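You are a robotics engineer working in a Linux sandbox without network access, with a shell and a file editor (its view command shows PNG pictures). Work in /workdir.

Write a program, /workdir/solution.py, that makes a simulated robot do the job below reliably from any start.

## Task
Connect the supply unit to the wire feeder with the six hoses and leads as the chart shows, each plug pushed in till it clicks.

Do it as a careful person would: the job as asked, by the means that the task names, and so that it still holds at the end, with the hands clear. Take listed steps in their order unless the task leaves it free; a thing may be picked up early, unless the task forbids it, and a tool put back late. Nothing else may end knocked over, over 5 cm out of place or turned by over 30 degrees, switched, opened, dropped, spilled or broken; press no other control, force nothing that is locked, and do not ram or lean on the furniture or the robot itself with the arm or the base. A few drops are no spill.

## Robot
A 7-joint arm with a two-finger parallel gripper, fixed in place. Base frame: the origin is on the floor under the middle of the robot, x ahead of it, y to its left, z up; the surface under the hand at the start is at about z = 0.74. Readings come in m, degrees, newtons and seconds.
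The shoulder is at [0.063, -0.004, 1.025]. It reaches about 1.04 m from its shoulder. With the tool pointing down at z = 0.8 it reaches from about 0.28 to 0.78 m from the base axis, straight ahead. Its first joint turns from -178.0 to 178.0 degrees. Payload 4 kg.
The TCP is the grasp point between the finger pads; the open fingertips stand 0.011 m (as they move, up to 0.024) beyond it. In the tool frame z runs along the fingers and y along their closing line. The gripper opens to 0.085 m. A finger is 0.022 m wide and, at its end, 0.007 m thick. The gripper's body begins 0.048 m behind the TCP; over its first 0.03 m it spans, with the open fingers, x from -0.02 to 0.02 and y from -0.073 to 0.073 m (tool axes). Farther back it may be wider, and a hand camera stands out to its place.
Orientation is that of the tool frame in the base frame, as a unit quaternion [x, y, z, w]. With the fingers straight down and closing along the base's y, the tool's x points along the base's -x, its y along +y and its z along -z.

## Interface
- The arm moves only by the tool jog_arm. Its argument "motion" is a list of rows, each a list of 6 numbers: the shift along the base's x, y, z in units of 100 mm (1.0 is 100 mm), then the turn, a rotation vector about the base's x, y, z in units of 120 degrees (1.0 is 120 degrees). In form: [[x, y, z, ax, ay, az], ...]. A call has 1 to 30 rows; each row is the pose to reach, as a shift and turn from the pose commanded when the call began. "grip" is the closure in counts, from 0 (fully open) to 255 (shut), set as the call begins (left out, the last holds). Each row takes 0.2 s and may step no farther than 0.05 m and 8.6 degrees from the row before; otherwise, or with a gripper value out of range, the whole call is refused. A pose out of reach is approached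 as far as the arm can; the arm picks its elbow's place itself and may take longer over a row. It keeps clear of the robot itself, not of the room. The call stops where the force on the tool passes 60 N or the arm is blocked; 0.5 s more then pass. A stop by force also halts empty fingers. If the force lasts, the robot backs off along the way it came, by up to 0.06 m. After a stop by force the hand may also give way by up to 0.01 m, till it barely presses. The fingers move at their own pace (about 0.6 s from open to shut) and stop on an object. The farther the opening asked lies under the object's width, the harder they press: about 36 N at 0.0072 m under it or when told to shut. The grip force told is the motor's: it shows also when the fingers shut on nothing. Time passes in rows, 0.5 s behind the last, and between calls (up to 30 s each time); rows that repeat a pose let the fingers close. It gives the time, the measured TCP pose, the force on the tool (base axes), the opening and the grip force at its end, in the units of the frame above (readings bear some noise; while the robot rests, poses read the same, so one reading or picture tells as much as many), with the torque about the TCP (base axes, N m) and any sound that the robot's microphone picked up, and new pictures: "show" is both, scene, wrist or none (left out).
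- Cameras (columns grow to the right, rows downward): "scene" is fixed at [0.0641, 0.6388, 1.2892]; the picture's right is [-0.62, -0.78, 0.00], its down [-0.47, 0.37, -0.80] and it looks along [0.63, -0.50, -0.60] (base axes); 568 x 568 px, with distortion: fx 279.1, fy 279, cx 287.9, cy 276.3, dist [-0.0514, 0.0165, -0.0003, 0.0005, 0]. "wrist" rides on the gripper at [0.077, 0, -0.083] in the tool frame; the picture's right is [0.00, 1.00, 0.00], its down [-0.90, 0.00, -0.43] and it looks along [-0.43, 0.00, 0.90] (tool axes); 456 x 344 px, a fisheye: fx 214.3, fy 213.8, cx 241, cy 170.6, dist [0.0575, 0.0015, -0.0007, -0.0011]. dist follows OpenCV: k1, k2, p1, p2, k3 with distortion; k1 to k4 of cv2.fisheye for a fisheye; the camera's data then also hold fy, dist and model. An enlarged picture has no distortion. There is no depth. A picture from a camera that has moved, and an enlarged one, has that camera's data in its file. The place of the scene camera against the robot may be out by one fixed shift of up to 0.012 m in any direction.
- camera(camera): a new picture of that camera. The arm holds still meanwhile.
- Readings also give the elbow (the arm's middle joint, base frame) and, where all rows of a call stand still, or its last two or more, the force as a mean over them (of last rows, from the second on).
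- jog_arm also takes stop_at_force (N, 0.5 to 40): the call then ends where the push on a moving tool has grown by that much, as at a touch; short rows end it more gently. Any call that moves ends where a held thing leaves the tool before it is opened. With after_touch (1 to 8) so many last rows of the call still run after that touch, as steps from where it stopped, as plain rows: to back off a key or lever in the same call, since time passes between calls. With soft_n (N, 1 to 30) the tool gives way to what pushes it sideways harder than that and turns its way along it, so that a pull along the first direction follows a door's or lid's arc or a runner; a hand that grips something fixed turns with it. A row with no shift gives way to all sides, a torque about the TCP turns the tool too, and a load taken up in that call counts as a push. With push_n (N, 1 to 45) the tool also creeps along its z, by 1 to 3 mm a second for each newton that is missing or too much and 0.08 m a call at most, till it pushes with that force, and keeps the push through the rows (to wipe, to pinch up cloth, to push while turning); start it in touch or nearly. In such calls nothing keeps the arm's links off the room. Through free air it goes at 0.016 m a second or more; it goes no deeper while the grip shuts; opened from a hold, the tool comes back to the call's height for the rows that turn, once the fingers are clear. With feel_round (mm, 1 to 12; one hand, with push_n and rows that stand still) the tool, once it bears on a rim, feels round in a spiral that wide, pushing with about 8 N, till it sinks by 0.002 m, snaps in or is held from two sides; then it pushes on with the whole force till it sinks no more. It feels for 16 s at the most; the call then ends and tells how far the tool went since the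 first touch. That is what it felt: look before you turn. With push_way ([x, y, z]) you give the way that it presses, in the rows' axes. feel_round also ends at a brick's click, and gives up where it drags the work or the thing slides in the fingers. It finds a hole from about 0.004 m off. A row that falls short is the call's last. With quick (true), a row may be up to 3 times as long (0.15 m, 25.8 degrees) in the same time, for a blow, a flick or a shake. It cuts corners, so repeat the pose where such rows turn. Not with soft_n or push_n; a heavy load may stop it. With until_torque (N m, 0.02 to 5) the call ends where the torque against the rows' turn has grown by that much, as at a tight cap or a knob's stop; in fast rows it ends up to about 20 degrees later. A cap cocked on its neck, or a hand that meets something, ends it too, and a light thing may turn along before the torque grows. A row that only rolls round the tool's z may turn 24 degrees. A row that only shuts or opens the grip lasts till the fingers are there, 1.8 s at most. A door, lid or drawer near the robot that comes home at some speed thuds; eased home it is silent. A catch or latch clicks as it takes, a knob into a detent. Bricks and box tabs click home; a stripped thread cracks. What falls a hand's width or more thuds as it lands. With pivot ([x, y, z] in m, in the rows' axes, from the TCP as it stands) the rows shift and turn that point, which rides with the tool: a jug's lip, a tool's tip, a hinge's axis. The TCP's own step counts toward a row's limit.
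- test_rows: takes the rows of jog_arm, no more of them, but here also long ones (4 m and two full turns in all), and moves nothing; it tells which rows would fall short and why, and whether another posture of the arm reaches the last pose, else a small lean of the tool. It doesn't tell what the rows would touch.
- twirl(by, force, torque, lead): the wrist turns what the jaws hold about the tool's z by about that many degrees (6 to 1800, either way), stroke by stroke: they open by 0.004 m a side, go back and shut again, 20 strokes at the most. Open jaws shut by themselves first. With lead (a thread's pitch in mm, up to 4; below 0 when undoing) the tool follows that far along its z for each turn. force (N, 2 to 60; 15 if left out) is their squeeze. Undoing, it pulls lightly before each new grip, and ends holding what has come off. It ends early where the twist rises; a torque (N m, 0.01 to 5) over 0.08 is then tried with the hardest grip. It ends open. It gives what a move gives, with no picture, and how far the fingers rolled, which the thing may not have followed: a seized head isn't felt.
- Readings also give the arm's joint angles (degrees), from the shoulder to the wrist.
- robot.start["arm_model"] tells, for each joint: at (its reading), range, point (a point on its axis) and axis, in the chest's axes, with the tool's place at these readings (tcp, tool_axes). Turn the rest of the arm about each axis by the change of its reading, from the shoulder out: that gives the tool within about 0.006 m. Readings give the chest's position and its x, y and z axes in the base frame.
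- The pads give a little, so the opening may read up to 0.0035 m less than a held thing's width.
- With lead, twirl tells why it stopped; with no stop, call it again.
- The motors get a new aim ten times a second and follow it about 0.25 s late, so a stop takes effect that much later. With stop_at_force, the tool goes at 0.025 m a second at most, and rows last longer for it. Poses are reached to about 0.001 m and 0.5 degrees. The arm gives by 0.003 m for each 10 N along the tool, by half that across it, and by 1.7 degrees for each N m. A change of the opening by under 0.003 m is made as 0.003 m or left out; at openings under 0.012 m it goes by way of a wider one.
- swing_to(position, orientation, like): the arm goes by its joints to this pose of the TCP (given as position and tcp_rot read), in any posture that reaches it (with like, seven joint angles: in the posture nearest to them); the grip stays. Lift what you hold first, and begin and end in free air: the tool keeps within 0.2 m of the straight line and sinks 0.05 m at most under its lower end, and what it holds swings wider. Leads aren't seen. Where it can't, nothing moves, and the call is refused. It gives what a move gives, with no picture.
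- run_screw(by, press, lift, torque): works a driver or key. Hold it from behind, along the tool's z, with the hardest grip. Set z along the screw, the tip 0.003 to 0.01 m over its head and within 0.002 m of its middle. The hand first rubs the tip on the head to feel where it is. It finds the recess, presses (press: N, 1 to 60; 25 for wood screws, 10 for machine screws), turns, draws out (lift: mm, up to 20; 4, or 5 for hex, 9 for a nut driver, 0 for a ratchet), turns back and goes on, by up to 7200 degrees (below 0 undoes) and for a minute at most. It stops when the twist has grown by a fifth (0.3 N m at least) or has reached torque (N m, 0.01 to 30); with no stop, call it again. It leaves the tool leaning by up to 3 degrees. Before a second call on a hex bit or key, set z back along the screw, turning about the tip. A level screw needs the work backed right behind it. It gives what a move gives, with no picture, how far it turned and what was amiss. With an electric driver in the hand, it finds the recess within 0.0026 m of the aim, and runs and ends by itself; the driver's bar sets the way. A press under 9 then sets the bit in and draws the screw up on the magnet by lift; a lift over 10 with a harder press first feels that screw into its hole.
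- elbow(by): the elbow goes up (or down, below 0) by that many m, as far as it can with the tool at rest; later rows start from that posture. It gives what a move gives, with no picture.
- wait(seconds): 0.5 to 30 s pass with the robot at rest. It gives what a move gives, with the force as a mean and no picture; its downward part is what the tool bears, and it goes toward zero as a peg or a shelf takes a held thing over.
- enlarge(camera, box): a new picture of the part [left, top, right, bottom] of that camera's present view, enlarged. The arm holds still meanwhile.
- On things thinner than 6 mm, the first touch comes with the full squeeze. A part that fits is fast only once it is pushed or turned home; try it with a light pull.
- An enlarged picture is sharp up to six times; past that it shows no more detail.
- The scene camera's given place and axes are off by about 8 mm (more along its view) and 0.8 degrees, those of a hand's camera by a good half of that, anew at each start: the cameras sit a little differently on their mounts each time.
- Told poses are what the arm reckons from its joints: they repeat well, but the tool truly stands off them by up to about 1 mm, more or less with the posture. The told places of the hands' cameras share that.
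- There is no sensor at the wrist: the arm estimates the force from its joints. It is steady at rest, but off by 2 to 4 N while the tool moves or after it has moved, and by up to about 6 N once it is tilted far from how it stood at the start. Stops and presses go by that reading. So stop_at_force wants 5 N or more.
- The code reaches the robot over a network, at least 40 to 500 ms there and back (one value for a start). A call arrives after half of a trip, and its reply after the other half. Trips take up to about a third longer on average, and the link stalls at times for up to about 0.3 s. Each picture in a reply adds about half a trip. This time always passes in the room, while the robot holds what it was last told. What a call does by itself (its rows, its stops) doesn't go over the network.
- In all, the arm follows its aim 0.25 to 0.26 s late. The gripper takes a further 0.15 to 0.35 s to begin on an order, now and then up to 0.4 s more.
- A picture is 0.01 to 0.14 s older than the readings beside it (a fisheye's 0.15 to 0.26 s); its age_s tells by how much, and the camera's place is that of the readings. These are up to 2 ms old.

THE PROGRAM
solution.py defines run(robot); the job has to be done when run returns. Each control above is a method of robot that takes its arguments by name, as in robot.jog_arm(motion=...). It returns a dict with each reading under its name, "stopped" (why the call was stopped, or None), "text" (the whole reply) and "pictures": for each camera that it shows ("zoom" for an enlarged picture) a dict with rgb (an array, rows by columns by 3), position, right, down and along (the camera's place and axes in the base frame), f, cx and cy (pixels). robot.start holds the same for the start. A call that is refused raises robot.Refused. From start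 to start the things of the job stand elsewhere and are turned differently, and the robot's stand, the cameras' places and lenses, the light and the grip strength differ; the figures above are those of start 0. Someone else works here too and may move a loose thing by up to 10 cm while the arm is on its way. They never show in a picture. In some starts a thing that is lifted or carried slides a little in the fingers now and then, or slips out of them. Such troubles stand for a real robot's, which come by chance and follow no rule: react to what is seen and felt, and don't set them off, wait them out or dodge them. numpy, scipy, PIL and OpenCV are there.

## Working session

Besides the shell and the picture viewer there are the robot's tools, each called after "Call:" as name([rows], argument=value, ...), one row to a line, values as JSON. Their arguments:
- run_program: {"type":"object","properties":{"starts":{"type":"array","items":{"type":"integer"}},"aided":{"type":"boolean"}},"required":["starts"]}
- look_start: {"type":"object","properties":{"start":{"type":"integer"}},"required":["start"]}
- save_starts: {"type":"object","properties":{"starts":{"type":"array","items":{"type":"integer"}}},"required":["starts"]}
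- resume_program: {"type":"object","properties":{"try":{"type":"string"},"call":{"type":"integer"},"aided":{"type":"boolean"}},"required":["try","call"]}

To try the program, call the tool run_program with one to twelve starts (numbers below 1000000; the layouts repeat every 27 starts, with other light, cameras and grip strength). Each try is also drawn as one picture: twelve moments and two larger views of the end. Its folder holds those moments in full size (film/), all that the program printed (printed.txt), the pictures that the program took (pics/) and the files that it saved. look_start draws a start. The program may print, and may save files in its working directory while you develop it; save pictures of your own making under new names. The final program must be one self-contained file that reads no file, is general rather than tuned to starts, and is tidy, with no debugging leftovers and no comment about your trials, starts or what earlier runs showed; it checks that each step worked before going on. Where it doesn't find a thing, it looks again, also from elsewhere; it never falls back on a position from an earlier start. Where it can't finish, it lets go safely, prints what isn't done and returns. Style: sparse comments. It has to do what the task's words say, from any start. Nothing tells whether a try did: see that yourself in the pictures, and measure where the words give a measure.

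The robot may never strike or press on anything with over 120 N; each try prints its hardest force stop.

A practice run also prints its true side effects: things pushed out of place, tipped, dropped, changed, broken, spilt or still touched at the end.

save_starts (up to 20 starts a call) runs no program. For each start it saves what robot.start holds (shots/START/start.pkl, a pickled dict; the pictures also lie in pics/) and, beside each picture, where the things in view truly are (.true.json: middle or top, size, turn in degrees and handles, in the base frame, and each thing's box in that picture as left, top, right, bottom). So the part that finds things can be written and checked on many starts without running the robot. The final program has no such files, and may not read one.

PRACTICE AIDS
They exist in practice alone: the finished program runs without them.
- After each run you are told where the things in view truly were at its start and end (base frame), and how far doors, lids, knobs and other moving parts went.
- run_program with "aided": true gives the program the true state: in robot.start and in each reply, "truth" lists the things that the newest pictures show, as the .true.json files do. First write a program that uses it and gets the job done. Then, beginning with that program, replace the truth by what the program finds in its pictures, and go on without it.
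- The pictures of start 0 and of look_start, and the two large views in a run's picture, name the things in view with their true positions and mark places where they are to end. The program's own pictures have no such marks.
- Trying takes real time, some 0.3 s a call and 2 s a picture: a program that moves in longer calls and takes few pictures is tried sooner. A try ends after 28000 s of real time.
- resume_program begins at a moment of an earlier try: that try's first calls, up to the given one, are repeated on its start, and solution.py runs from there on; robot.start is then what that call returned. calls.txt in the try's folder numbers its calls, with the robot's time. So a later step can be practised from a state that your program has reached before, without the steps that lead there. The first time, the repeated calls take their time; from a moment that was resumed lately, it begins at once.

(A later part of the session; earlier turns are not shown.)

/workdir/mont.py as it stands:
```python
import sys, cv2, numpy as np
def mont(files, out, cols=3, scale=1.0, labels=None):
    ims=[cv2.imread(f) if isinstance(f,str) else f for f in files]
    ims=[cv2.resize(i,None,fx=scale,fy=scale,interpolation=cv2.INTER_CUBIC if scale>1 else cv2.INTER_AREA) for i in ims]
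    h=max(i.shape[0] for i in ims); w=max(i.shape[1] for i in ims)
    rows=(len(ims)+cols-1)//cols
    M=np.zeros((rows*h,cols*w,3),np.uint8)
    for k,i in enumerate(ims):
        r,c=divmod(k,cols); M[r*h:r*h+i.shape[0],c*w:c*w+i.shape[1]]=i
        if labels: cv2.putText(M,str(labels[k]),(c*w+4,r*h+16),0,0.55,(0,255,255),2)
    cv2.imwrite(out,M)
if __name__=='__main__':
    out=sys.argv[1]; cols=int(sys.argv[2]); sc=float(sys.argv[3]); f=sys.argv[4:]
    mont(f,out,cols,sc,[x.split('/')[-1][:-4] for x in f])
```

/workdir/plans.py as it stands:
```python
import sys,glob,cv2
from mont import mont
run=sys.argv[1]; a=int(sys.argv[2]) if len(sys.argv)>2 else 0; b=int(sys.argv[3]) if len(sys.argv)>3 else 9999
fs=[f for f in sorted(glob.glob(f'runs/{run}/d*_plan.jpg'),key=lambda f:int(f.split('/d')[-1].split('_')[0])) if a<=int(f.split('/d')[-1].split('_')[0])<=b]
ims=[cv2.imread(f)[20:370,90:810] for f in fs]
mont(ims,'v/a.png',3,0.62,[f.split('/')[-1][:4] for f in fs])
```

View /workdir/v/a.png

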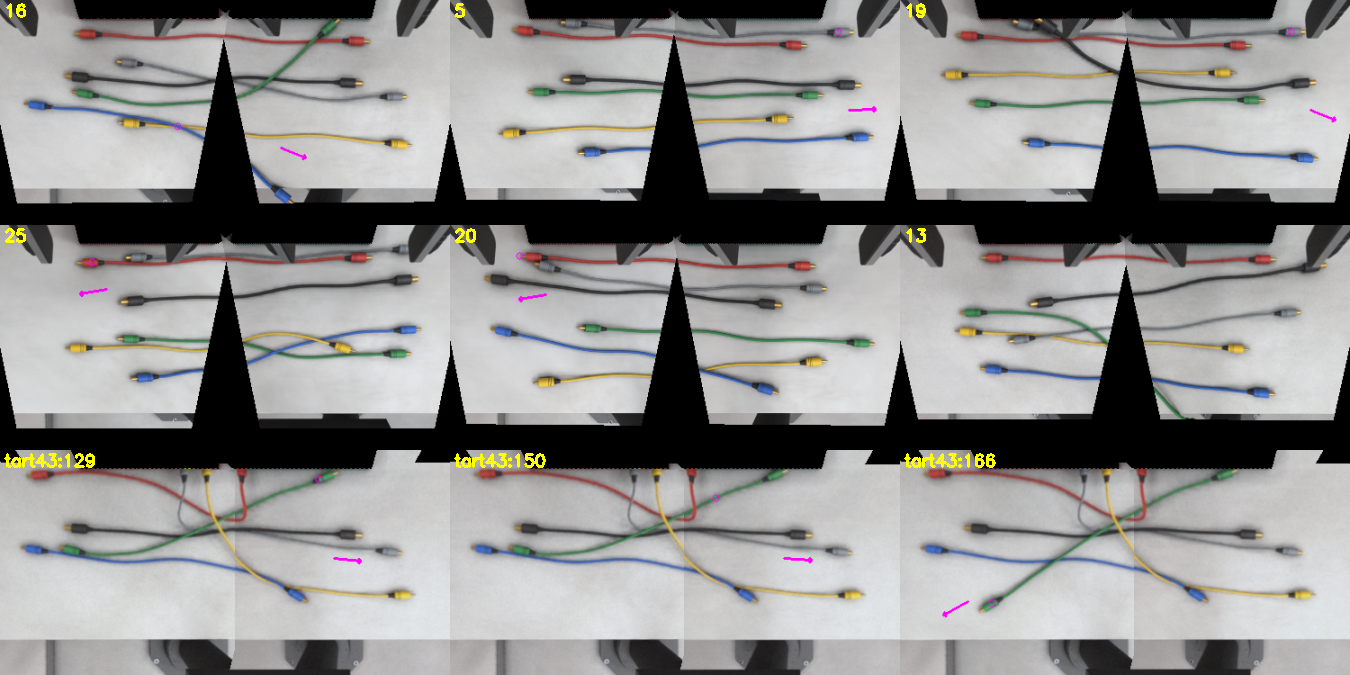

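```bash
cd /workdir && ls runs/019_start40/*plan* | head -3; time python3 dry.py 019_start43:29 019_start43:44 019_start40:$(ls runs/019_start40/*plan* | head -1 | sed 's/.*\/d0*//; s/_.*//') 019_start32:29 019_start46:29 019_start52:29
```

```text
runs/019_start40/d035_plan.jpg
runs/019_start40/d050_plan.jpg
runs/019_start40/d078_plan.jpg
019_start43:29 free the blue plug in socket 3 of the wire feeder 0.0s
    --- free the blue plug in socket 3 of the wire feeder [-0.128  0.394  0.009]
    ways [(4.0, 'blue', 1, 'cable')]
    free place [-0.152  0.3    0.009] 39.322 0.86755717 tail 0.054
    grasp [48. -0.  6.] 3.6 width 0.0075
    0.2s
019_start43:44 free the green plug in socket 5 of the wire feeder 0.4s
    --- free the green plug in socket 5 of the wire feeder [-0.229  0.021  0.009]
    ways [(4.7, 'green', 1, 'body'), (4.3, 'green', 1, 'cable'), (4.8, 'red', 1, 'body'), (9.6, 'red', 1, 'cable'), (6.0, 'green', 0, 'body'), (9.0, 'green', 0, 'cable')]
    free place [-0.272  0.204  0.009] -28.122 1.1797781 tail 0.094
    grasp [-48.  -0.   0.] 3.4 width 0.0075
    1.2s
019_start40:35 free the red plug in socket 1 of the wire feeder 0.5s
    --- free the red plug in socket 1 of the wire feeder [-0.303  0.035  0.009]
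    ways []
    the red lead can't be reached
    0.6s
019_start32:29 free the grey plug in socket 5 of the supply unit 0.6s
    --- free the grey plug in socket 5 of the supply unit [0.228 0.012 0.009]
    ways [(6.6, 'red', 0, 'body'), (6.0, 'grey', 1, 'body')]
    free place [-0.392  0.084  0.009] -7.493 11.036744 tail 0.004
    grasp [-90.  -0.   0.] 5.5 width 0.018
    1.5s
019_start46:29 free the grey plug in socket 5 of the supply unit 0.5s
    --- free the grey plug in socket 5 of the supply unit [0.226 0.015 0.009]
    ways [(8.2, 'black', 0, 'cable'), (6.0, 'grey', 1, 'body'), (10.5, 'grey', 1, 'cable')]
    free place [-0.428  0.204  0.009] -21.728 1.071374 tail 0.004
    grasp [-90.  -0.   0.] 5.5 width 0.018
    1.5s
019_start52:29 free the red plug in socket 1 of the wire feeder 0.8s
    --- free the red plug in socket 1 of the wire feeder [-0.297  0.031  0.009]
    ways [(4.2, 'red', 1, 'body'), (4.3, 'grey', 1, 'body'), (7.6, 'grey', 1, 'cable'), (7.6, 'red', 0, 'body'), (12.0, 'red', 0, 'cable')]
    free place [-0.296  0.12   0.009] -12.771 0.52509296 tail 0.004
    grasp [-90.  -0.  25.] 0.2 width 0.018
    1.6s
real	0m13.160s
user	0m13.201s
sys	0m0.160s
```

View /workdir/v/a.png

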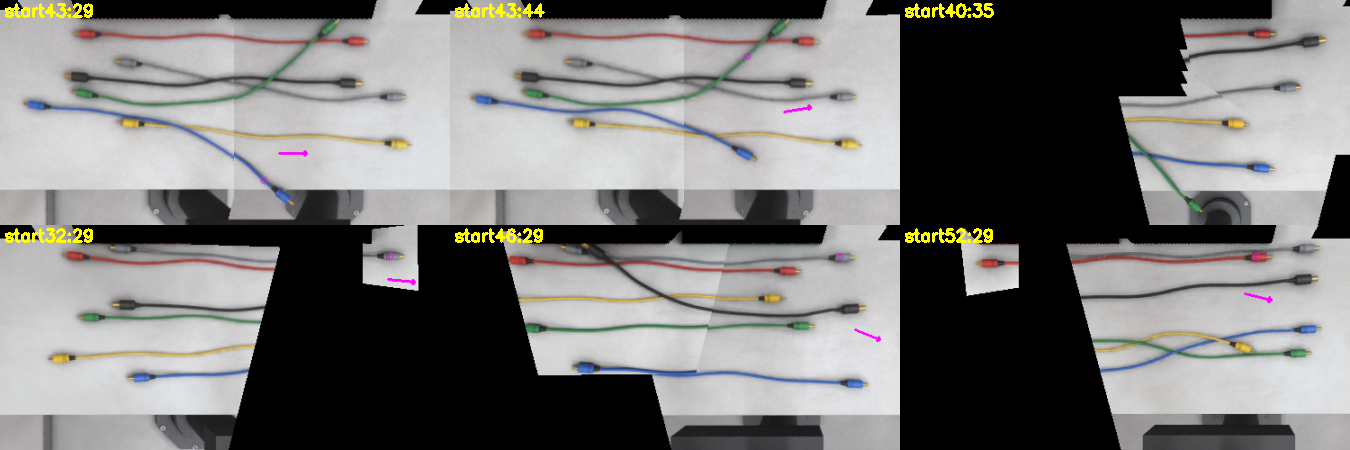

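Call:
run_program(starts=[70,27,28,30,31,38,45,47,48,49,50,59])

```text
start 70: the program ran to its end; ended at 785 s after 445 calls; force stops 0; side effects: none; picture: runs/020_start70/film.png
truly, at the start (base frame, m): black current lead middle [0.505, 0.175, 0.746]; black plug middle [0.514, 0.473, 0.751], turned -6.0 degrees; black plug middle [0.501, -0.123, 0.751], turned -2.0 degrees; blue coolant hose middle [0.389, 0.279, 0.746]; blue plug middle [0.451, 0.567, 0.749], turned -8.0 degrees; blue plug middle [0.25, 0.023, 0.749], turned 142.0 degrees; red coolant hose middle [0.603, 0.157, 0.744]; red plug middle [0.61, 0.455, 0.749], turned 2.0 degrees; red plug middle [0.594, -0.141, 0.749], turned 4.0 degrees; green gas hose middle [0.49, 0.174, 0.747]; green plug middle [0.477, 0.461, 0.749], turned 170.0 degrees; green plug middle [0.623, -0.079, 0.749], turned 38.0 degrees; grey control lead middle [0.494, 0.071, 0.745]; grey plug middle [0.546, 0.363, 0.749], turned 174.0 degrees; grey plug middle [0.47, -0.223, 0.749], turned 1.0 degrees; yellow sensing lead middle [0.387, 0.062, 0.744]
truly, at the end (base frame, m): black current lead middle [0.506, 0.242, 0.76]; black plug middle [0.629, 0.435, 0.785], turned -89.0 degrees; black plug middle [0.629, 0.049, 0.785], turned -92.0 degrees; blue coolant hose middle [0.505, 0.193, 0.765]; blue plug middle [0.628, 0.389, 0.785], turned 86.0 degrees; blue plug middle [0.628, 0.003, 0.785], turned 91.0 degrees; red coolant hose middle [0.481, 0.218, 0.763]; red plug middle [0.628, 0.343, 0.785], turned 90.0 degrees; red plug middle [0.628, 0.095, 0.785], turned 91.0 degrees; green gas hose middle [0.506, 0.105, 0.763]; green plug middle [0.628, 0.297, 0.785], turned -81.0 degrees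; green plug middle [0.628, -0.089, 0.785], turned -93.0 degrees; grey control lead middle [0.509, 0.06, 0.759]; grey plug middle [0.626, 0.251, 0.786], turned -166.0 degrees; grey plug middle [0.626, -0.135, 0.785], turned -86.0 degrees; yellow sensing lead middle [0.479, 0.084, 0.762]
All twelve plugs are home.

start 27: the program ran to its end; ended at 696 s after 413 calls; force stops 0; side effects: none; picture: runs/020_start27/film.png
truly, at the start (base frame, m): black current lead middle [0.505, 0.15, 0.745]; black plug middle [0.505, 0.449, 0.751], turned 3.0 degrees; black plug middle [0.505, -0.149, 0.751], turned 3.0 degrees; blue coolant hose middle [0.407, 0.274, 0.745]; blue plug middle [0.424, 0.571, 0.749], turned 176.0 degrees; blue plug middle [0.442, -0.018, 0.749], turned 14.0 degrees; red coolant hose middle [0.604, 0.076, 0.744]; red plug middle [0.617, 0.373, 0.749], turned 0.0 degrees; red plug middle [0.59, -0.222, 0.749], turned 0.0 degrees; green gas hose middle [0.393, 0.047, 0.746]; green plug middle [0.388, 0.344, 0.749], turned -109.0 degrees; green plug middle [0.378, -0.25, 0.749], turned -1.0 degrees; grey control lead middle [0.563, 0.177, 0.744]; grey plug middle [0.576, 0.473, 0.749], turned -1.0 degrees; grey plug middle [0.55, -0.12, 0.749], turned -1.0 degrees; yellow sensing lead middle [0.48, 0.049, 0.744]
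truly, at the end (base frame, m): black current lead middle [0.506, 0.242, 0.761]; black plug middle [0.629, 0.435, 0.785], turned -86.0 degrees; black plug middle [0.629, 0.049, 0.785], turned -117.0 degrees; blue coolant hose middle [0.503, 0.196, 0.772]; blue plug middle [0.628, 0.389, 0.785], turned -91.0 degrees; blue plug middle [0.628, 0.004, 0.785], turned -100.0 degrees; red coolant hose middle [0.482, 0.222, 0.76]; red plug middle [0.628, 0.343, 0.785], turned 65.0 degrees; red plug middle [0.628, 0.095, 0.785], turned 91.0 degrees; green gas hose middle [0.503, 0.105, 0.768]; green plug middle [0.628, 0.297, 0.785], turned -85.0 degrees; green plug middle [0.627, -0.089, 0.785], turned -91.0 degrees; grey control lead middle [0.508, 0.061, 0.76]; grey plug middle [0.626, 0.251, 0.785], turned 102.0 degrees; grey plug middle [0.626, -0.135, 0.785], turned -83.0 degrees; yellow sensing lead middle [0.48, 0.076, 0.76]
Trying again: the yellow lead slipped out of the fingers.
All twelve plugs are home.

start 28: the program ran to its end; ended at 835 s after 413 calls; force stops 0; side effects: none; picture: runs/020_start28/film.png
truly, at the start (base frame, m): black current lead middle [0.506, 0.129, 0.745]; black plug middle [0.51, 0.428, 0.751], turned 3.0 degrees; black plug middle [0.502, -0.17, 0.751], turned 3.0 degrees; blue coolant hose middle [0.378, 0.042, 0.744]; blue plug middle [0.377, 0.34, 0.749], turned 2.0 degrees; blue plug middle [0.378, -0.256, 0.749], turned 2.0 degrees; red coolant hose middle [0.611, 0.171, 0.744]; red plug middle [0.604, 0.468, 0.749], turned 4.0 degrees; red plug middle [0.617, -0.127, 0.749], turned 3.0 degrees; green gas hose middle [0.452, 0.037, 0.744]; green plug middle [0.473, 0.334, 0.749], turned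 -2.0 degrees; green plug middle [0.431, -0.26, 0.749], turned -2.0 degrees; grey control lead middle [0.546, 0.205, 0.744]; grey plug middle [0.549, 0.501, 0.749], turned 1.0 degrees; grey plug middle [0.544, -0.092, 0.749], turned 1.0 degrees; yellow sensing lead middle [0.436, 0.21, 0.744]
truly, at the end (base frame, m): black current lead middle [0.505, 0.24, 0.765]; black plug middle [0.629, 0.435, 0.785], turned -87.0 degrees; black plug middle [0.629, 0.049, 0.785], turned 134.0 degrees; blue coolant hose middle [0.504, 0.196, 0.772]; blue plug middle [0.628, 0.389, 0.785], turned -89.0 degrees; blue plug middle [0.628, 0.003, 0.785], turned -132.0 degrees; red coolant hose middle [0.484, 0.22, 0.757]; red plug middle [0.628, 0.343, 0.785], turned -88.0 degrees; red plug middle [0.628, 0.095, 0.785], turned 94.0 degrees; green gas hose middle [0.504, 0.105, 0.766]; green plug middle [0.628, 0.297, 0.785], turned -86.0 degrees; green plug middle [0.628, -0.089, 0.785], turned -91.0 degrees; grey control lead middle [0.506, 0.066, 0.763]; grey plug middle [0.626, 0.251, 0.785], turned -119.0 degrees; grey plug middle [0.626, -0.135, 0.785], turned -87.0 degrees; yellow sensing lead middle [0.48, 0.091, 0.763]
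All twelve plugs are home.

start 30: the program ran to its end; ended at 871 s after 426 calls; force stops 0; side effects: none; picture: runs/020_start30/film.png
truly, at the start (base frame, m): black current lead middle [0.512, 0.099, 0.745]; black plug middle [0.514, 0.398, 0.751], turned 3.0 degrees; black plug middle [0.509, -0.2, 0.751], turned 3.0 degrees; blue coolant hose middle [0.354, 0.064, 0.744]; blue plug middle [0.343, 0.362, 0.749], turned 4.0 degrees; blue plug middle [0.365, -0.234, 0.749], turned 4.0 degrees; red coolant hose middle [0.596, 0.067, 0.744]; red plug middle [0.584, 0.365, 0.749], turned 4.0 degrees; red plug middle [0.606, -0.23, 0.749], turned 4.0 degrees; green gas hose middle [0.489, 0.199, 0.744]; green plug middle [0.505, 0.496, 0.749], turned -1.0 degrees; green plug middle [0.473, -0.099, 0.749], turned -1.0 degrees; grey control lead middle [0.539, -0.016, 0.744]; grey plug middle [0.549, 0.281, 0.749], turned 0.0 degrees; grey plug middle [0.531, -0.312, 0.749], turned 0.0 degrees; yellow sensing lead middle [0.453, 0.062, 0.744]
truly, at the end (base frame, m): black current lead middle [0.504, 0.189, 0.763]; black plug middle [0.629, 0.385, 0.785], turned -73.0 degrees; black plug middle [0.629, -0.001, 0.785], turned 91.0 degrees; blue coolant hose middle [0.503, 0.146, 0.773]; blue plug middle [0.628, 0.339, 0.785], turned -91.0 degrees; blue plug middle [0.628, -0.047, 0.785], turned 160.0 degrees; red coolant hose middle [0.496, 0.194, 0.761]; red plug middle [0.628, 0.294, 0.785], turned -89.0 degrees; red plug middle [0.628, 0.045, 0.785], turned 176.0 degrees; green gas hose middle [0.504, 0.055, 0.769]; green plug middle [0.628, 0.247, 0.785], turned -22.0 degrees; green plug middle [0.628, -0.139, 0.785], turned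 -91.0 degrees; grey control lead middle [0.508, 0.02, 0.761]; grey plug middle [0.626, 0.201, 0.785], turned 129.0 degrees; grey plug middle [0.626, -0.185, 0.786], turned -84.0 degrees; yellow sensing lead middle [0.479, 0.032, 0.761]
Trying again: the yellow lead slipped out of the fingers.
All twelve plugs are home.

start 31: the program ran to its end; ended at 662 s after 403 calls; force stops 0; side effects: none; picture: runs/020_start31/film.png
truly, at the start (base frame, m): black current lead middle [0.508, 0.178, 0.746]; black plug middle [0.504, 0.477, 0.751], turned 0.0 degrees; black plug middle [0.512, -0.121, 0.751], turned 11.0 degrees; blue coolant hose middle [0.346, 0.158, 0.744]; blue plug middle [0.343, 0.456, 0.749], turned 3.0 degrees; blue plug middle [0.349, -0.14, 0.749], turned 3.0 degrees; red coolant hose middle [0.608, 0.07, 0.744]; red plug middle [0.593, 0.367, 0.749], turned 5.0 degrees; red plug middle [0.621, -0.228, 0.749], turned 5.0 degrees; green gas hose middle [0.421, 0.039, 0.744]; green plug middle [0.45, 0.336, 0.749], turned -4.0 degrees; green plug middle [0.391, -0.257, 0.749], turned -3.0 degrees; grey control lead middle [0.561, 0.219, 0.744]; grey plug middle [0.571, 0.516, 0.749], turned -1.0 degrees; grey plug middle [0.552, -0.077, 0.749], turned -1.0 degrees; yellow sensing lead middle [0.499, 0.03, 0.744]
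truly, at the end (base frame, m): black current lead middle [0.504, 0.24, 0.766]; black plug middle [0.629, 0.435, 0.785], turned -85.0 degrees; black plug middle [0.629, 0.05, 0.785], turned -152.0 degrees; blue coolant hose middle [0.504, 0.195, 0.773]; blue plug middle [0.628, 0.389, 0.785], turned -94.0 degrees; blue plug middle [0.628, 0.003, 0.785], turned 162.0 degrees; red coolant hose middle [0.488, 0.237, 0.757]; red plug middle [0.628, 0.344, 0.785], turned -90.0 degrees; red plug middle [0.628, 0.095, 0.785], turned 94.0 degrees; green gas hose middle [0.503, 0.108, 0.77]; green plug middle [0.628, 0.297, 0.785], turned 23.0 degrees; green plug middle [0.628, -0.088, 0.785], turned -92.0 degrees; grey control lead middle [0.508, 0.072, 0.763]; grey plug middle [0.626, 0.251, 0.786], turned 148.0 degrees; grey plug middle [0.626, -0.135, 0.786], turned -86.0 degrees; yellow sensing lead middle [0.483, 0.067, 0.761]
All twelve plugs are home.

start 38: the program ran to its end; ended at 769 s after 446 calls; force stops 0; side effects: none; picture: runs/020_start38/film.png
truly, at the start (base frame, m): black current lead middle [0.555, 0.161, 0.745]; black plug middle [0.552, 0.46, 0.751], turned 4.0 degrees; black plug middle [0.558, -0.138, 0.751], turned 4.0 degrees; blue coolant hose middle [0.399, -0.015, 0.744]; blue plug middle [0.365, 0.281, 0.749], turned 9.0 degrees; blue plug middle [0.431, -0.312, 0.749], turned 9.0 degrees; red coolant hose middle [0.615, 0.001, 0.744]; red plug middle [0.661, 0.296, 0.749], turned -3.0 degrees; red plug middle [0.591, -0.293, 0.749], turned 6.0 degrees; green gas hose middle [0.523, 0.034, 0.744]; green plug middle [0.521, 0.332, 0.749], turned 3.0 degrees; green plug middle [0.525, -0.264, 0.749],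 turned 3.0 degrees; grey control lead middle [0.639, 0.169, 0.745]; grey plug middle [0.619, 0.464, 0.749], turned 6.0 degrees; grey plug middle [0.668, -0.127, 0.749], turned 10.0 degrees; yellow sensing lead middle [0.455, 0.138, 0.744]
truly, at the end (base frame, m): black current lead middle [0.556, 0.191, 0.76]; black plug middle [0.679, 0.385, 0.785], turned -87.0 degrees; black plug middle [0.679, 0.0, 0.785], turned 136.0 degrees; blue coolant hose middle [0.553, 0.145, 0.774]; blue plug middle [0.678, 0.339, 0.785], turned -98.0 degrees; blue plug middle [0.678, -0.047, 0.785], turned -87.0 degrees; red coolant hose middle [0.532, 0.185, 0.761]; red plug middle [0.678, 0.294, 0.785], turned 90.0 degrees; red plug middle [0.677, 0.045, 0.785], turned 92.0 degrees; green gas hose middle [0.553, 0.052, 0.765]; green plug middle [0.678, 0.247, 0.785], turned 92.0 degrees; green plug middle [0.678, -0.138, 0.785], turned 90.0 degrees; grey control lead middle [0.555, 0.009, 0.765]; grey plug middle [0.676, 0.201, 0.785], turned 91.0 degrees; grey plug middle [0.676, -0.185, 0.786], turned 11.0 degrees; yellow sensing lead middle [0.528, 0.035, 0.763]
Trying again: the green lead slipped out of the fingers.
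All twelve plugs are home.

start 45: the program ran to its end; ended at 747 s after 418 calls; force stops 0; side effects: none; picture: runs/020_start45/film.png
truly, at the start (base frame, m): black current lead middle [0.495, 0.068, 0.745]; black plug middle [0.496, 0.367, 0.751], turned 3.0 degrees; black plug middle [0.495, -0.231, 0.751], turned 3.0 degrees; blue coolant hose middle [0.329, 0.156, 0.746]; blue plug middle [0.324, 0.454, 0.749], turned 7.0 degrees; blue plug middle [0.329, -0.14, 0.749], turned 12.0 degrees; red coolant hose middle [0.596, 0.059, 0.744]; red plug middle [0.619, 0.356, 0.749], turned -6.0 degrees; red plug middle [0.588, -0.239, 0.749], turned 2.0 degrees; green gas hose middle [0.377, 0.063, 0.745]; green plug middle [0.396, 0.36, 0.749], turned 179.0 degrees; green plug middle [0.355, -0.233, 0.749], turned -2.0 degrees; grey control lead middle [0.571, 0.166, 0.744]; grey plug middle [0.601, 0.461, 0.749], turned -8.0 degrees; grey plug middle [0.543, -0.129, 0.749], turned -5.0 degrees; yellow sensing lead middle [0.361, 0.037, 0.744]
truly, at the end (base frame, m): black current lead middle [0.506, 0.241, 0.76]; black plug middle [0.629, 0.435, 0.785], turned -86.0 degrees; black plug middle [0.629, 0.049, 0.785], turned -173.0 degrees; blue coolant hose middle [0.503, 0.193, 0.771]; blue plug middle [0.628, 0.389, 0.785], turned 91.0 degrees; blue plug middle [0.628, 0.003, 0.785], turned 91.0 degrees; red coolant hose middle [0.483, 0.235, 0.76]; red plug middle [0.628, 0.343, 0.785], turned 75.0 degrees; red plug middle [0.628, 0.095, 0.785], turned 93.0 degrees; green gas hose middle [0.503, 0.104, 0.768]; green plug middle [0.628, 0.297, 0.785], turned 90.0 degrees; green plug middle [0.628, -0.089, 0.785], turned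 89.0 degrees; grey control lead middle [0.509, 0.067, 0.759]; grey plug middle [0.626, 0.251, 0.785], turned 101.0 degrees; grey plug middle [0.626, -0.135, 0.785], turned -88.0 degrees; yellow sensing lead middle [0.479, 0.084, 0.763]
All twelve plugs are home.

start 47: the program ran to its end; ended at 753 s after 405 calls; force stops 0; side effects: none; picture: runs/020_start47/film.png
truly, at the start (base frame, m): black current lead middle [0.537, 0.243, 0.745]; black plug middle [0.563, 0.54, 0.751], turned 0.0 degrees; black plug middle [0.51, -0.055, 0.751], turned 2.0 degrees; blue coolant hose middle [0.391, 0.239, 0.745]; blue plug middle [0.448, 0.531, 0.749], turned -11.0 degrees; blue plug middle [0.32, -0.05, 0.749], turned -23.0 degrees; red coolant hose middle [0.604, 0.166, 0.744]; red plug middle [0.614, 0.464, 0.749], turned 158.0 degrees; red plug middle [0.595, -0.132, 0.749], turned 2.0 degrees; green gas hose middle [0.439, 0.037, 0.744]; green plug middle [0.456, 0.334, 0.749], turned -1.0 degrees; green plug middle [0.423, -0.261, 0.749], turned -1.0 degrees; grey control lead middle [0.556, 0.14, 0.744]; grey plug middle [0.592, 0.433, 0.749], turned -15.0 degrees; grey plug middle [0.545, -0.156, 0.749], turned 0.0 degrees; yellow sensing lead middle [0.358, 0.14, 0.744]
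truly, at the end (base frame, m): black current lead middle [0.506, 0.242, 0.76]; black plug middle [0.629, 0.435, 0.785], turned -86.0 degrees; black plug middle [0.629, 0.049, 0.785], turned -114.0 degrees; blue coolant hose middle [0.503, 0.194, 0.771]; blue plug middle [0.628, 0.389, 0.785], turned 94.0 degrees; blue plug middle [0.628, 0.003, 0.785], turned 91.0 degrees; red coolant hose middle [0.482, 0.225, 0.76]; red plug middle [0.628, 0.343, 0.785], turned 80.0 degrees; red plug middle [0.628, 0.095, 0.785], turned 91.0 degrees; green gas hose middle [0.504, 0.104, 0.765]; green plug middle [0.628, 0.296, 0.785], turned -73.0 degrees; green plug middle [0.628, -0.089, 0.785], turned -91.0 degrees; grey control lead middle [0.508, 0.065, 0.76]; grey plug middle [0.626, 0.251, 0.785], turned 90.0 degrees; grey plug middle [0.626, -0.135, 0.786], turned -69.0 degrees; yellow sensing lead middle [0.478, 0.084, 0.764]
All twelve plugs are home.

start 48: the program ran to its end; ended at 709 s after 407 calls; force stops 0; side effects: none; picture: runs/020_start48/film.png
truly, at the start (base frame, m): black current lead middle [0.368, 0.156, 0.747]; black plug middle [0.439, 0.442, 0.751], turned 158.0 degrees; black plug middle [0.367, -0.14, 0.751], turned 6.0 degrees; blue coolant hose middle [0.29, 0.162, 0.744]; blue plug middle [0.302, 0.46, 0.749], turned 0.0 degrees; blue plug middle [0.277, -0.135, 0.749], turned 0.0 degrees; red coolant hose middle [0.542, 0.211, 0.744]; red plug middle [0.54, 0.509, 0.749], turned 3.0 degrees; red plug middle [0.544, -0.087, 0.749], turned 3.0 degrees; green gas hose middle [0.412, 0.29, 0.745]; green plug middle [0.423, 0.587, 0.749], turned 0.0 degrees; green plug middle [0.404, -0.007, 0.749], turned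 -4.0 degrees; grey control lead middle [0.48, 0.251, 0.744]; grey plug middle [0.479, 0.548, 0.749], turned 1.0 degrees; grey plug middle [0.481, -0.045, 0.749], turned 2.0 degrees; yellow sensing lead middle [0.41, 0.144, 0.744]
truly, at the end (base frame, m): black current lead middle [0.455, 0.34, 0.766]; black plug middle [0.579, 0.535, 0.785], turned 92.0 degrees; black plug middle [0.579, 0.149, 0.785], turned 103.0 degrees; blue coolant hose middle [0.454, 0.296, 0.773]; blue plug middle [0.578, 0.489, 0.785], turned -91.0 degrees; blue plug middle [0.578, 0.103, 0.785], turned -90.0 degrees; red coolant hose middle [0.439, 0.318, 0.757]; red plug middle [0.578, 0.443, 0.785], turned -90.0 degrees; red plug middle [0.578, 0.195, 0.785], turned 91.0 degrees; green gas hose middle [0.453, 0.206, 0.768]; green plug middle [0.578, 0.397, 0.785], turned -90.0 degrees; green plug middle [0.578, 0.011, 0.785], turned -91.0 degrees; grey control lead middle [0.457, 0.166, 0.761]; grey plug middle [0.576, 0.351, 0.785], turned 93.0 degrees; grey plug middle [0.576, -0.035, 0.785], turned -87.0 degrees; yellow sensing lead middle [0.429, 0.184, 0.762]
All twelve plugs are home.

start 49: the program ran to its end; ended at 1140 s after 596 calls; force stops 0; side effects: none; picture: runs/020_start49/film.png
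truly, at the start (base frame, m): black current lead middle [0.458, 0.279, 0.745]; black plug middle [0.456, 0.578, 0.751], turned 4.0 degrees; black plug middle [0.46, -0.02, 0.751], turned 4.0 degrees; blue coolant hose middle [0.282, 0.191, 0.744]; blue plug middle [0.258, 0.489, 0.749], turned 7.0 degrees; blue plug middle [0.305, -0.106, 0.749], turned 7.0 degrees; red coolant hose middle [0.572, 0.173, 0.744]; red plug middle [0.552, 0.47, 0.749], turned 6.0 degrees; red plug middle [0.591, -0.125, 0.749], turned 6.0 degrees; green gas hose middle [0.408, 0.258, 0.744]; green plug middle [0.408, 0.556, 0.749], turned 2.0 degrees; green plug middle [0.409, -0.04, 0.749], turned 2.0 degrees; grey control lead middle [0.49, 0.19, 0.744]; grey plug middle [0.511, 0.486, 0.749], turned -3.0 degrees; grey plug middle [0.469, -0.106, 0.749], turned -3.0 degrees; yellow sensing lead middle [0.368, 0.22, 0.744]
truly, at the end (base frame, m): black current lead middle [0.456, 0.343, 0.76]; black plug middle [0.579, 0.535, 0.785], turned -66.0 degrees; black plug middle [0.579, 0.149, 0.785], turned -112.0 degrees; blue coolant hose middle [0.453, 0.295, 0.771]; blue plug middle [0.578, 0.489, 0.785], turned 77.0 degrees; blue plug middle [0.578, 0.104, 0.785], turned -88.0 degrees; red coolant hose middle [0.434, 0.311, 0.76]; red plug middle [0.578, 0.443, 0.785], turned -86.0 degrees; red plug middle [0.578, 0.195, 0.785], turned 92.0 degrees; green gas hose middle [0.494, 0.224, 0.79]; green plug middle [0.577, 0.398, 0.784], turned -65.0 degrees; green plug middle [0.578, 0.012, 0.785], turned -93.0 degrees; grey control lead middle [0.466, 0.134, 0.776]; grey plug middle [0.576, 0.351, 0.785], turned -91.0 degrees; grey plug middle [0.576, -0.035, 0.785], turned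 -79.0 degrees; yellow sensing lead middle [0.432, 0.167, 0.765]
Trying again: the grey plug is not where it was seen.
Trying again: the grey plug is not where it was seen.
Trying again: the grey plug is not where it was seen.
Trying again: the grey plug is not where it was seen.
Trying again: the grey plug is not where it was seen.
Trying again: the grey plug is not where it was seen.
Trying again: the grey plug is not where it was seen.
All twelve plugs are home.

start 50: the program ran to its end; ended at 780 s after 417 calls; force stops 0; side effects: none; picture: runs/020_start50/film.png
truly, at the start (base frame, m): black current lead middle [0.457, 0.243, 0.745]; black plug middle [0.455, 0.542, 0.751], turned 10.0 degrees; black plug middle [0.459, -0.056, 0.751], turned 9.0 degrees; blue coolant hose middle [0.301, 0.287, 0.744]; blue plug middle [0.277, 0.584, 0.749], turned 7.0 degrees; blue plug middle [0.325, -0.01, 0.749], turned 7.0 degrees; red coolant hose middle [0.474, 0.15, 0.744]; red plug middle [0.473, 0.448, 0.749], turned 3.0 degrees; red plug middle [0.474, -0.148, 0.749], turned 2.0 degrees; green gas hose middle [0.409, 0.231, 0.744]; green plug middle [0.43, 0.528, 0.749], turned -6.0 degrees; green plug middle [0.41, -0.067, 0.749], turned 4.0 degrees; grey control lead middle [0.526, 0.281, 0.744]; grey plug middle [0.533, 0.578, 0.749], turned 0.0 degrees; grey plug middle [0.519, -0.015, 0.749], turned 0.0 degrees; yellow sensing lead middle [0.386, 0.327, 0.744]
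truly, at the end (base frame, m): black current lead middle [0.456, 0.342, 0.76]; black plug middle [0.579, 0.535, 0.785], turned 84.0 degrees; black plug middle [0.579, 0.149, 0.785], turned 160.0 degrees; blue coolant hose middle [0.454, 0.296, 0.771]; blue plug middle [0.578, 0.489, 0.785], turned -92.0 degrees; blue plug middle [0.578, 0.103, 0.785], turned -80.0 degrees; red coolant hose middle [0.432, 0.326, 0.76]; red plug middle [0.578, 0.443, 0.785], turned -89.0 degrees; red plug middle [0.578, 0.195, 0.785], turned 113.0 degrees; green gas hose middle [0.454, 0.207, 0.765]; green plug middle [0.578, 0.397, 0.785], turned -84.0 degrees; green plug middle [0.578, 0.011, 0.785], turned -91.0 degrees; grey control lead middle [0.46, 0.168, 0.76]; grey plug middle [0.576, 0.351, 0.786], turned 110.0 degrees; grey plug middle [0.576, -0.035, 0.786], turned -81.0 degrees; yellow sensing lead middle [0.429, 0.191, 0.762]
Trying again: the fingers caught more than the yellow lead.
All twelve plugs are home.

start 59: the program ran to its end; ended at 946 s after 446 calls; force stops 0; side effects: none; picture: runs/020_start59/film.png
truly, at the start (base frame, m): black current lead middle [0.453, 0.12, 0.745]; black plug middle [0.458, 0.418, 0.751], turned 2.0 degrees; black plug middle [0.447, -0.179, 0.751], turned 2.0 degrees; blue coolant hose middle [0.314, 0.088, 0.744]; blue plug middle [0.296, 0.385, 0.749], turned 6.0 degrees; blue plug middle [0.331, -0.21, 0.749], turned 6.0 degrees; red coolant hose middle [0.551, 0.235, 0.744]; red plug middle [0.567, 0.532, 0.749], turned -3.0 degrees; red plug middle [0.536, -0.063, 0.749], turned 0.0 degrees; green gas hose middle [0.428, 0.199, 0.744]; green plug middle [0.43, 0.497, 0.749], turned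 2.0 degrees; green plug middle [0.425, -0.099, 0.749], turned 2.0 degrees; grey control lead middle [0.568, 0.13, 0.744]; grey plug middle [0.584, 0.426, 0.749], turned -3.0 degrees; grey plug middle [0.565, -0.167, 0.749], turned 2.0 degrees; yellow sensing lead middle [0.355, 0.265, 0.744]
truly, at the end (base frame, m): black current lead middle [0.457, 0.291, 0.76]; black plug middle [0.579, 0.485, 0.785], turned -87.0 degrees; black plug middle [0.579, 0.099, 0.785], turned 131.0 degrees; blue coolant hose middle [0.453, 0.246, 0.773]; blue plug middle [0.578, 0.439, 0.785], turned -92.0 degrees; blue plug middle [0.578, 0.053, 0.785], turned 57.0 degrees; red coolant hose middle [0.431, 0.274, 0.76]; red plug middle [0.578, 0.393, 0.785], turned -65.0 degrees; red plug middle [0.578, 0.145, 0.785], turned 92.0 degrees; green gas hose middle [0.454, 0.154, 0.766]; green plug middle [0.578, 0.347, 0.785], turned -84.0 degrees; green plug middle [0.578, -0.038, 0.785], turned -93.0 degrees; grey control lead middle [0.455, 0.109, 0.768]; grey plug middle [0.576, 0.301, 0.785], turned 91.0 degrees; grey plug middle [0.576, -0.085, 0.785], turned 91.0 degrees; yellow sensing lead middle [0.428, 0.132, 0.763]
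All twelve plugs are home.
```

```bash
cd /workdir; grep -v "push\|in hand\|^[0-9]* hand\|hover\|hole\|down\|shut\|near\|seat " runs/020_start49/log.txt | cut -c1-170 | sed -n 1,110p; python3 plans.py 020_start49 0 420
```

```text
17 calibrated [0.002 -0.0039 0.006 0.0067 -0.0016 -0.0082] 0.08999 27 [Unit(middle=array([0.59392685, 0.42071286, 0.78364684]), heading=np.float64(-0.009302321254446428))
23 chart {'yellow': (5, 3), 'blue': (1, 2), 'black': (0, 1), 'red': (2, 0), 'green': (3, 4), 'grey': (4, 5)} 0.4635
27 === connect the yellow plug in socket 6 of the supply unit
29 top yellow 0.9858 [0.269 0.231 0.0087] 90.79 0.6189
31 grasp [90.8 5.4 0] 0.01148 True width 0.018 0.0055 [0.263 0.231 0.0262]
48   ! jog_arm None ['heard: snap']
56 === connect the grey plug in socket 5 of the supply unit
58 top grey 0.8284 [0.237 0.084 0.0087] 86.03 4.039
60 grasp [86 6.2 0] 0.1419 True width 0.018 0.0055 [0.231 0.0844 0.0262]
76   ! jog_arm None ['heard: snap']
84 --- free the red plug in socket 3 of the supply unit [0.219 0.0429 0.009]
84 ways [(1.6, 'red', 0, 'body'), (6.0, 'red', 0, 'cable'), (6.5, 'red', 1, 'body')]
86 top red 1.014 [0.221 0.0429 0.0087] 93.76 0.6416
88 grasp [93.7 0.0403 -17] 1.743 False width 0.018 0.002498 [0.216 0.0487 0.0284]
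91 free place [0.22 0.108 0.0088] 9.311 0.3846 tail 0.004014
100 === connect the red plug in socket 1 of the wire feeder
102 top red 1 [-0.366 0.0032 0.0087] -85.79 0.6866
104 grasp [-85.8 4.1 17] 1.612 True width 0.018 0.003178 [-0.361 0.0093 0.0291]
122   ! jog_arm None ['heard: snap']
130 === connect the black plug in socket 2 of the wire feeder
132 top black 0.8963 [-0.27 0.134 0.0107] -89.53 0.8494
134 grasp [-89.5 5.6 0] 0.592 True width 0.022 0.004819 [-0.264 0.134 0.0286]
152   ! jog_arm None ['heard: snap']
160 --- free the grey plug in socket 6 of the wire feeder [-0.19 0.01 0.009]
160 ways [(5.5, 'grey', 1, 'cable')]
163 grasp [-18 -0 0] 2.882 False width 0.0075 0.0034 [-0.065 0.17 0.0241]
166 free place [-0.356 0.144 0.009] -34.03 1.211 tail 0.2031
175 === connect the green plug in socket 4 of the supply unit
177 top green 1.029 [0.307 0.188 0.0087] 87.88 1.019
179 grasp [87.9 5.5 0] 0.02743 True width 0.018 0.0055 [0.301 0.188 0.0262]
196   ! jog_arm None ['heard: snap']
204 === connect the red plug in socket 3 of the supply unit
206 top red 1.06 [0.404 0.0836 0.0087] 73.44 0.5988
208 grasp [73.5 16.5 0] 0.5863 True width 0.018 0.005162 [0.395 0.0862 0.0259]
225   ! jog_arm None ['heard: snap']
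233 --- free the grey plug in socket 6 of the wire feeder [-0.0579 0.0914 0.009]
233 ways [(1.4, 'grey', 1, 'body'), (4.2, 'grey', 1, 'cable')]
235 TROUBLE the grey plug is not where it was seen
240 === connect the blue plug in socket 2 of the supply unit
242 top blue 1.024 [0.239 0.337 0.0087] 94.56 0.958
244 grasp [94.6 5.4 0] 0.03596 True width 0.018 0.0055 [0.233 0.336 0.0262]
261   ! jog_arm None ['heard: snap']
269 --- free the grey plug in socket 6 of the wire feeder [-0.0579 0.0914 0.009]
269 ways [(2.4, 'grey', 1, 'body'), (5.2, 'grey', 1, 'cable')]
271 TROUBLE the grey plug is not where it was seen
276 === connect the black plug in socket 1 of the supply unit
278 top black 1.076 [0.359 0.139 0.0107] 68.02 0.728
280 grasp [68 5.4 0] 0.01576 True width 0.022 0.0055 [0.353 0.141 0.0279]
298   ! jog_arm None ['heard: snap']
306 --- free the grey plug in socket 6 of the wire feeder [-0.0559 0.089 0.009]
306 ways [(3.1, 'grey', 1, 'body'), (6.4, 'grey', 1, 'cable')]
308 TROUBLE the grey plug is not where it was seen
313 --- free the grey plug in socket 6 of the wire feeder [-0.0539 0.0893 0.009]
313 ways [(4.0, 'grey', 1, 'body'), (7.3, 'grey', 1, 'cable')]
315 TROUBLE the grey plug is not where it was seen
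320 --- free the grey plug in socket 6 of the wire feeder [-0.0559 0.089 0.009]
320 ways [(5.2, 'grey', 1, 'body'), (8.3, 'grey', 1, 'cable')]
322 TROUBLE the grey plug is not where it was seen
327 --- free the grey plug in socket 6 of the wire feeder [-0.0549 0.0881 0.009]
327 ways [(6.2, 'grey', 1, 'body'), (9.4, 'grey', 1, 'cable')]
329 TROUBLE the grey plug is not where it was seen
334 --- free the grey plug in socket 6 of the wire feeder [-0.0559 0.089 0.009]
334 ways [(7.3, 'grey', 1, 'body'), (10.3, 'grey', 1, 'cable')]
336 TROUBLE the grey plug is not where it was seen
341 === connect the blue plug in socket 3 of the wire feeder
343 top blue 1.051 [-0.204 0.302 0.0087] -98.28 0.4931
345 grasp [-98.3 10.2 0] 0.2187 True width 0.018 0.0055 [-0.197 0.301 0.026]
362   ! jog_arm None ['heard: snap']
376 === connect the yellow plug in socket 4 of the wire feeder
378 top yellow 0.9599 [-0.354 0.223 0.0087] -74.66 0.5955
380 grasp [-74.7 4.6 0] 0.05283 True width 0.018 0.0055 [-0.348 0.224 0.0264]
397   ! jog_arm None ['heard: snap']
411 === connect the green plug in socket 5 of the wire feeder
413 top green 1.012 [-0.327 0.179 0.0087] -76.9 0.8802
415 grasp [-76.9 5.3 -0] 0.03094 True width 0.018 0.0055 [-0.321 0.181 0.0262]
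432   ! jog_arm None ['heard: snap']
446 --- free the grey plug in socket 6 of the wire feeder False
446 ways [(11.6, 'grey', 1, 'cable')]
449 grasp [24 -0 0] 2.093 False width 0.0075 0.0034 [-0.121 0.202 0.0241]
452 free place [-0.176 0.264 0.009] 19.1 0.6124 tail 0.1186
467 --- free the grey plug in socket 6 of the wire feeder False
467 ways [(4.6, 'grey', 1, 'cable')]
470 grasp [36 -0 0] 2.141 False width 0.0075 0.0034 [-0.119 0.157 0.0241]
473 free place [-0.212 0.252 0.009] 11.6 0.4148 tail 0.1302
488 --- free the grey plug in socket 6 of the wire feeder False
488 ways [(4.5, 'grey', 1, 'cable')]
491 grasp [30 -0 0] 1.848 False width 0.0075 0.003812 [-0.136 0.154 0.0241]
494 free place [-0.248 0.24 0.009] -14.66 0.4935 tail 0.07465
499   ! jog_arm None ['heard: pop, thud']
503 === connect the grey plug in socket 6 of the wire feeder
505 top grey 0.8395 [-0.278 0.0816 0.0087] 6.752 4.008
507 grasp [6.7 6.1 0] 0.1497 True width 0.018 0.0055 [-0.279 0.0877 0.0262]
523   ! jog_arm None ['heard: snap']
529 inspect the grey plug in socket 6 of the wire feeder score 0.8392 out -1.03
529 inspect the green plug in socket 5 of the wire feeder score 1.029 out -1.124
529 inspect the yellow plug in socket 4 of the wire feeder score 0.9687 out -1.082
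531 inspect the blue plug in socket 3 of the wire feeder score 1.028 out -1.161
531 inspect the black plug in socket 2 of the wire feeder score 0.9734 out -1.003
531 inspect the red plug in socket 1 of the wire feeder score 1.067 out -0.9462
533 inspect the yellow plug in socket 6 of the supply unit score 1.014 out -1.294
533 inspect the grey plug in socket 5 of the supply unit score 0.1647 out -22.65
533 inspect the green plug in socket 4 of the supply unit score 1.024 out -0.9374
535 inspect the red plug in socket 3 of the supply unit score 1.028 out -1.176
535 inspect the blue plug in socket 2 of the supply unit score 1.023 out -1.215
535 inspect the black plug in socket 1 of the supply unit score 0.9504 out -1.04
545 --- free the grey plug in socket 5 of the supply unit False
545 ways [(5.9, 'grey', 0, 'cable')]
548 grasp [78 -0 0] 3.323 False width 0.0075 0.0034 [-0.173 0.207 0.0241]
551 free place [0.076 0.264 0.009] 22.89 0.6149 tail 0.2483
560 === connect the grey plug in socket 5 of the supply unit
```

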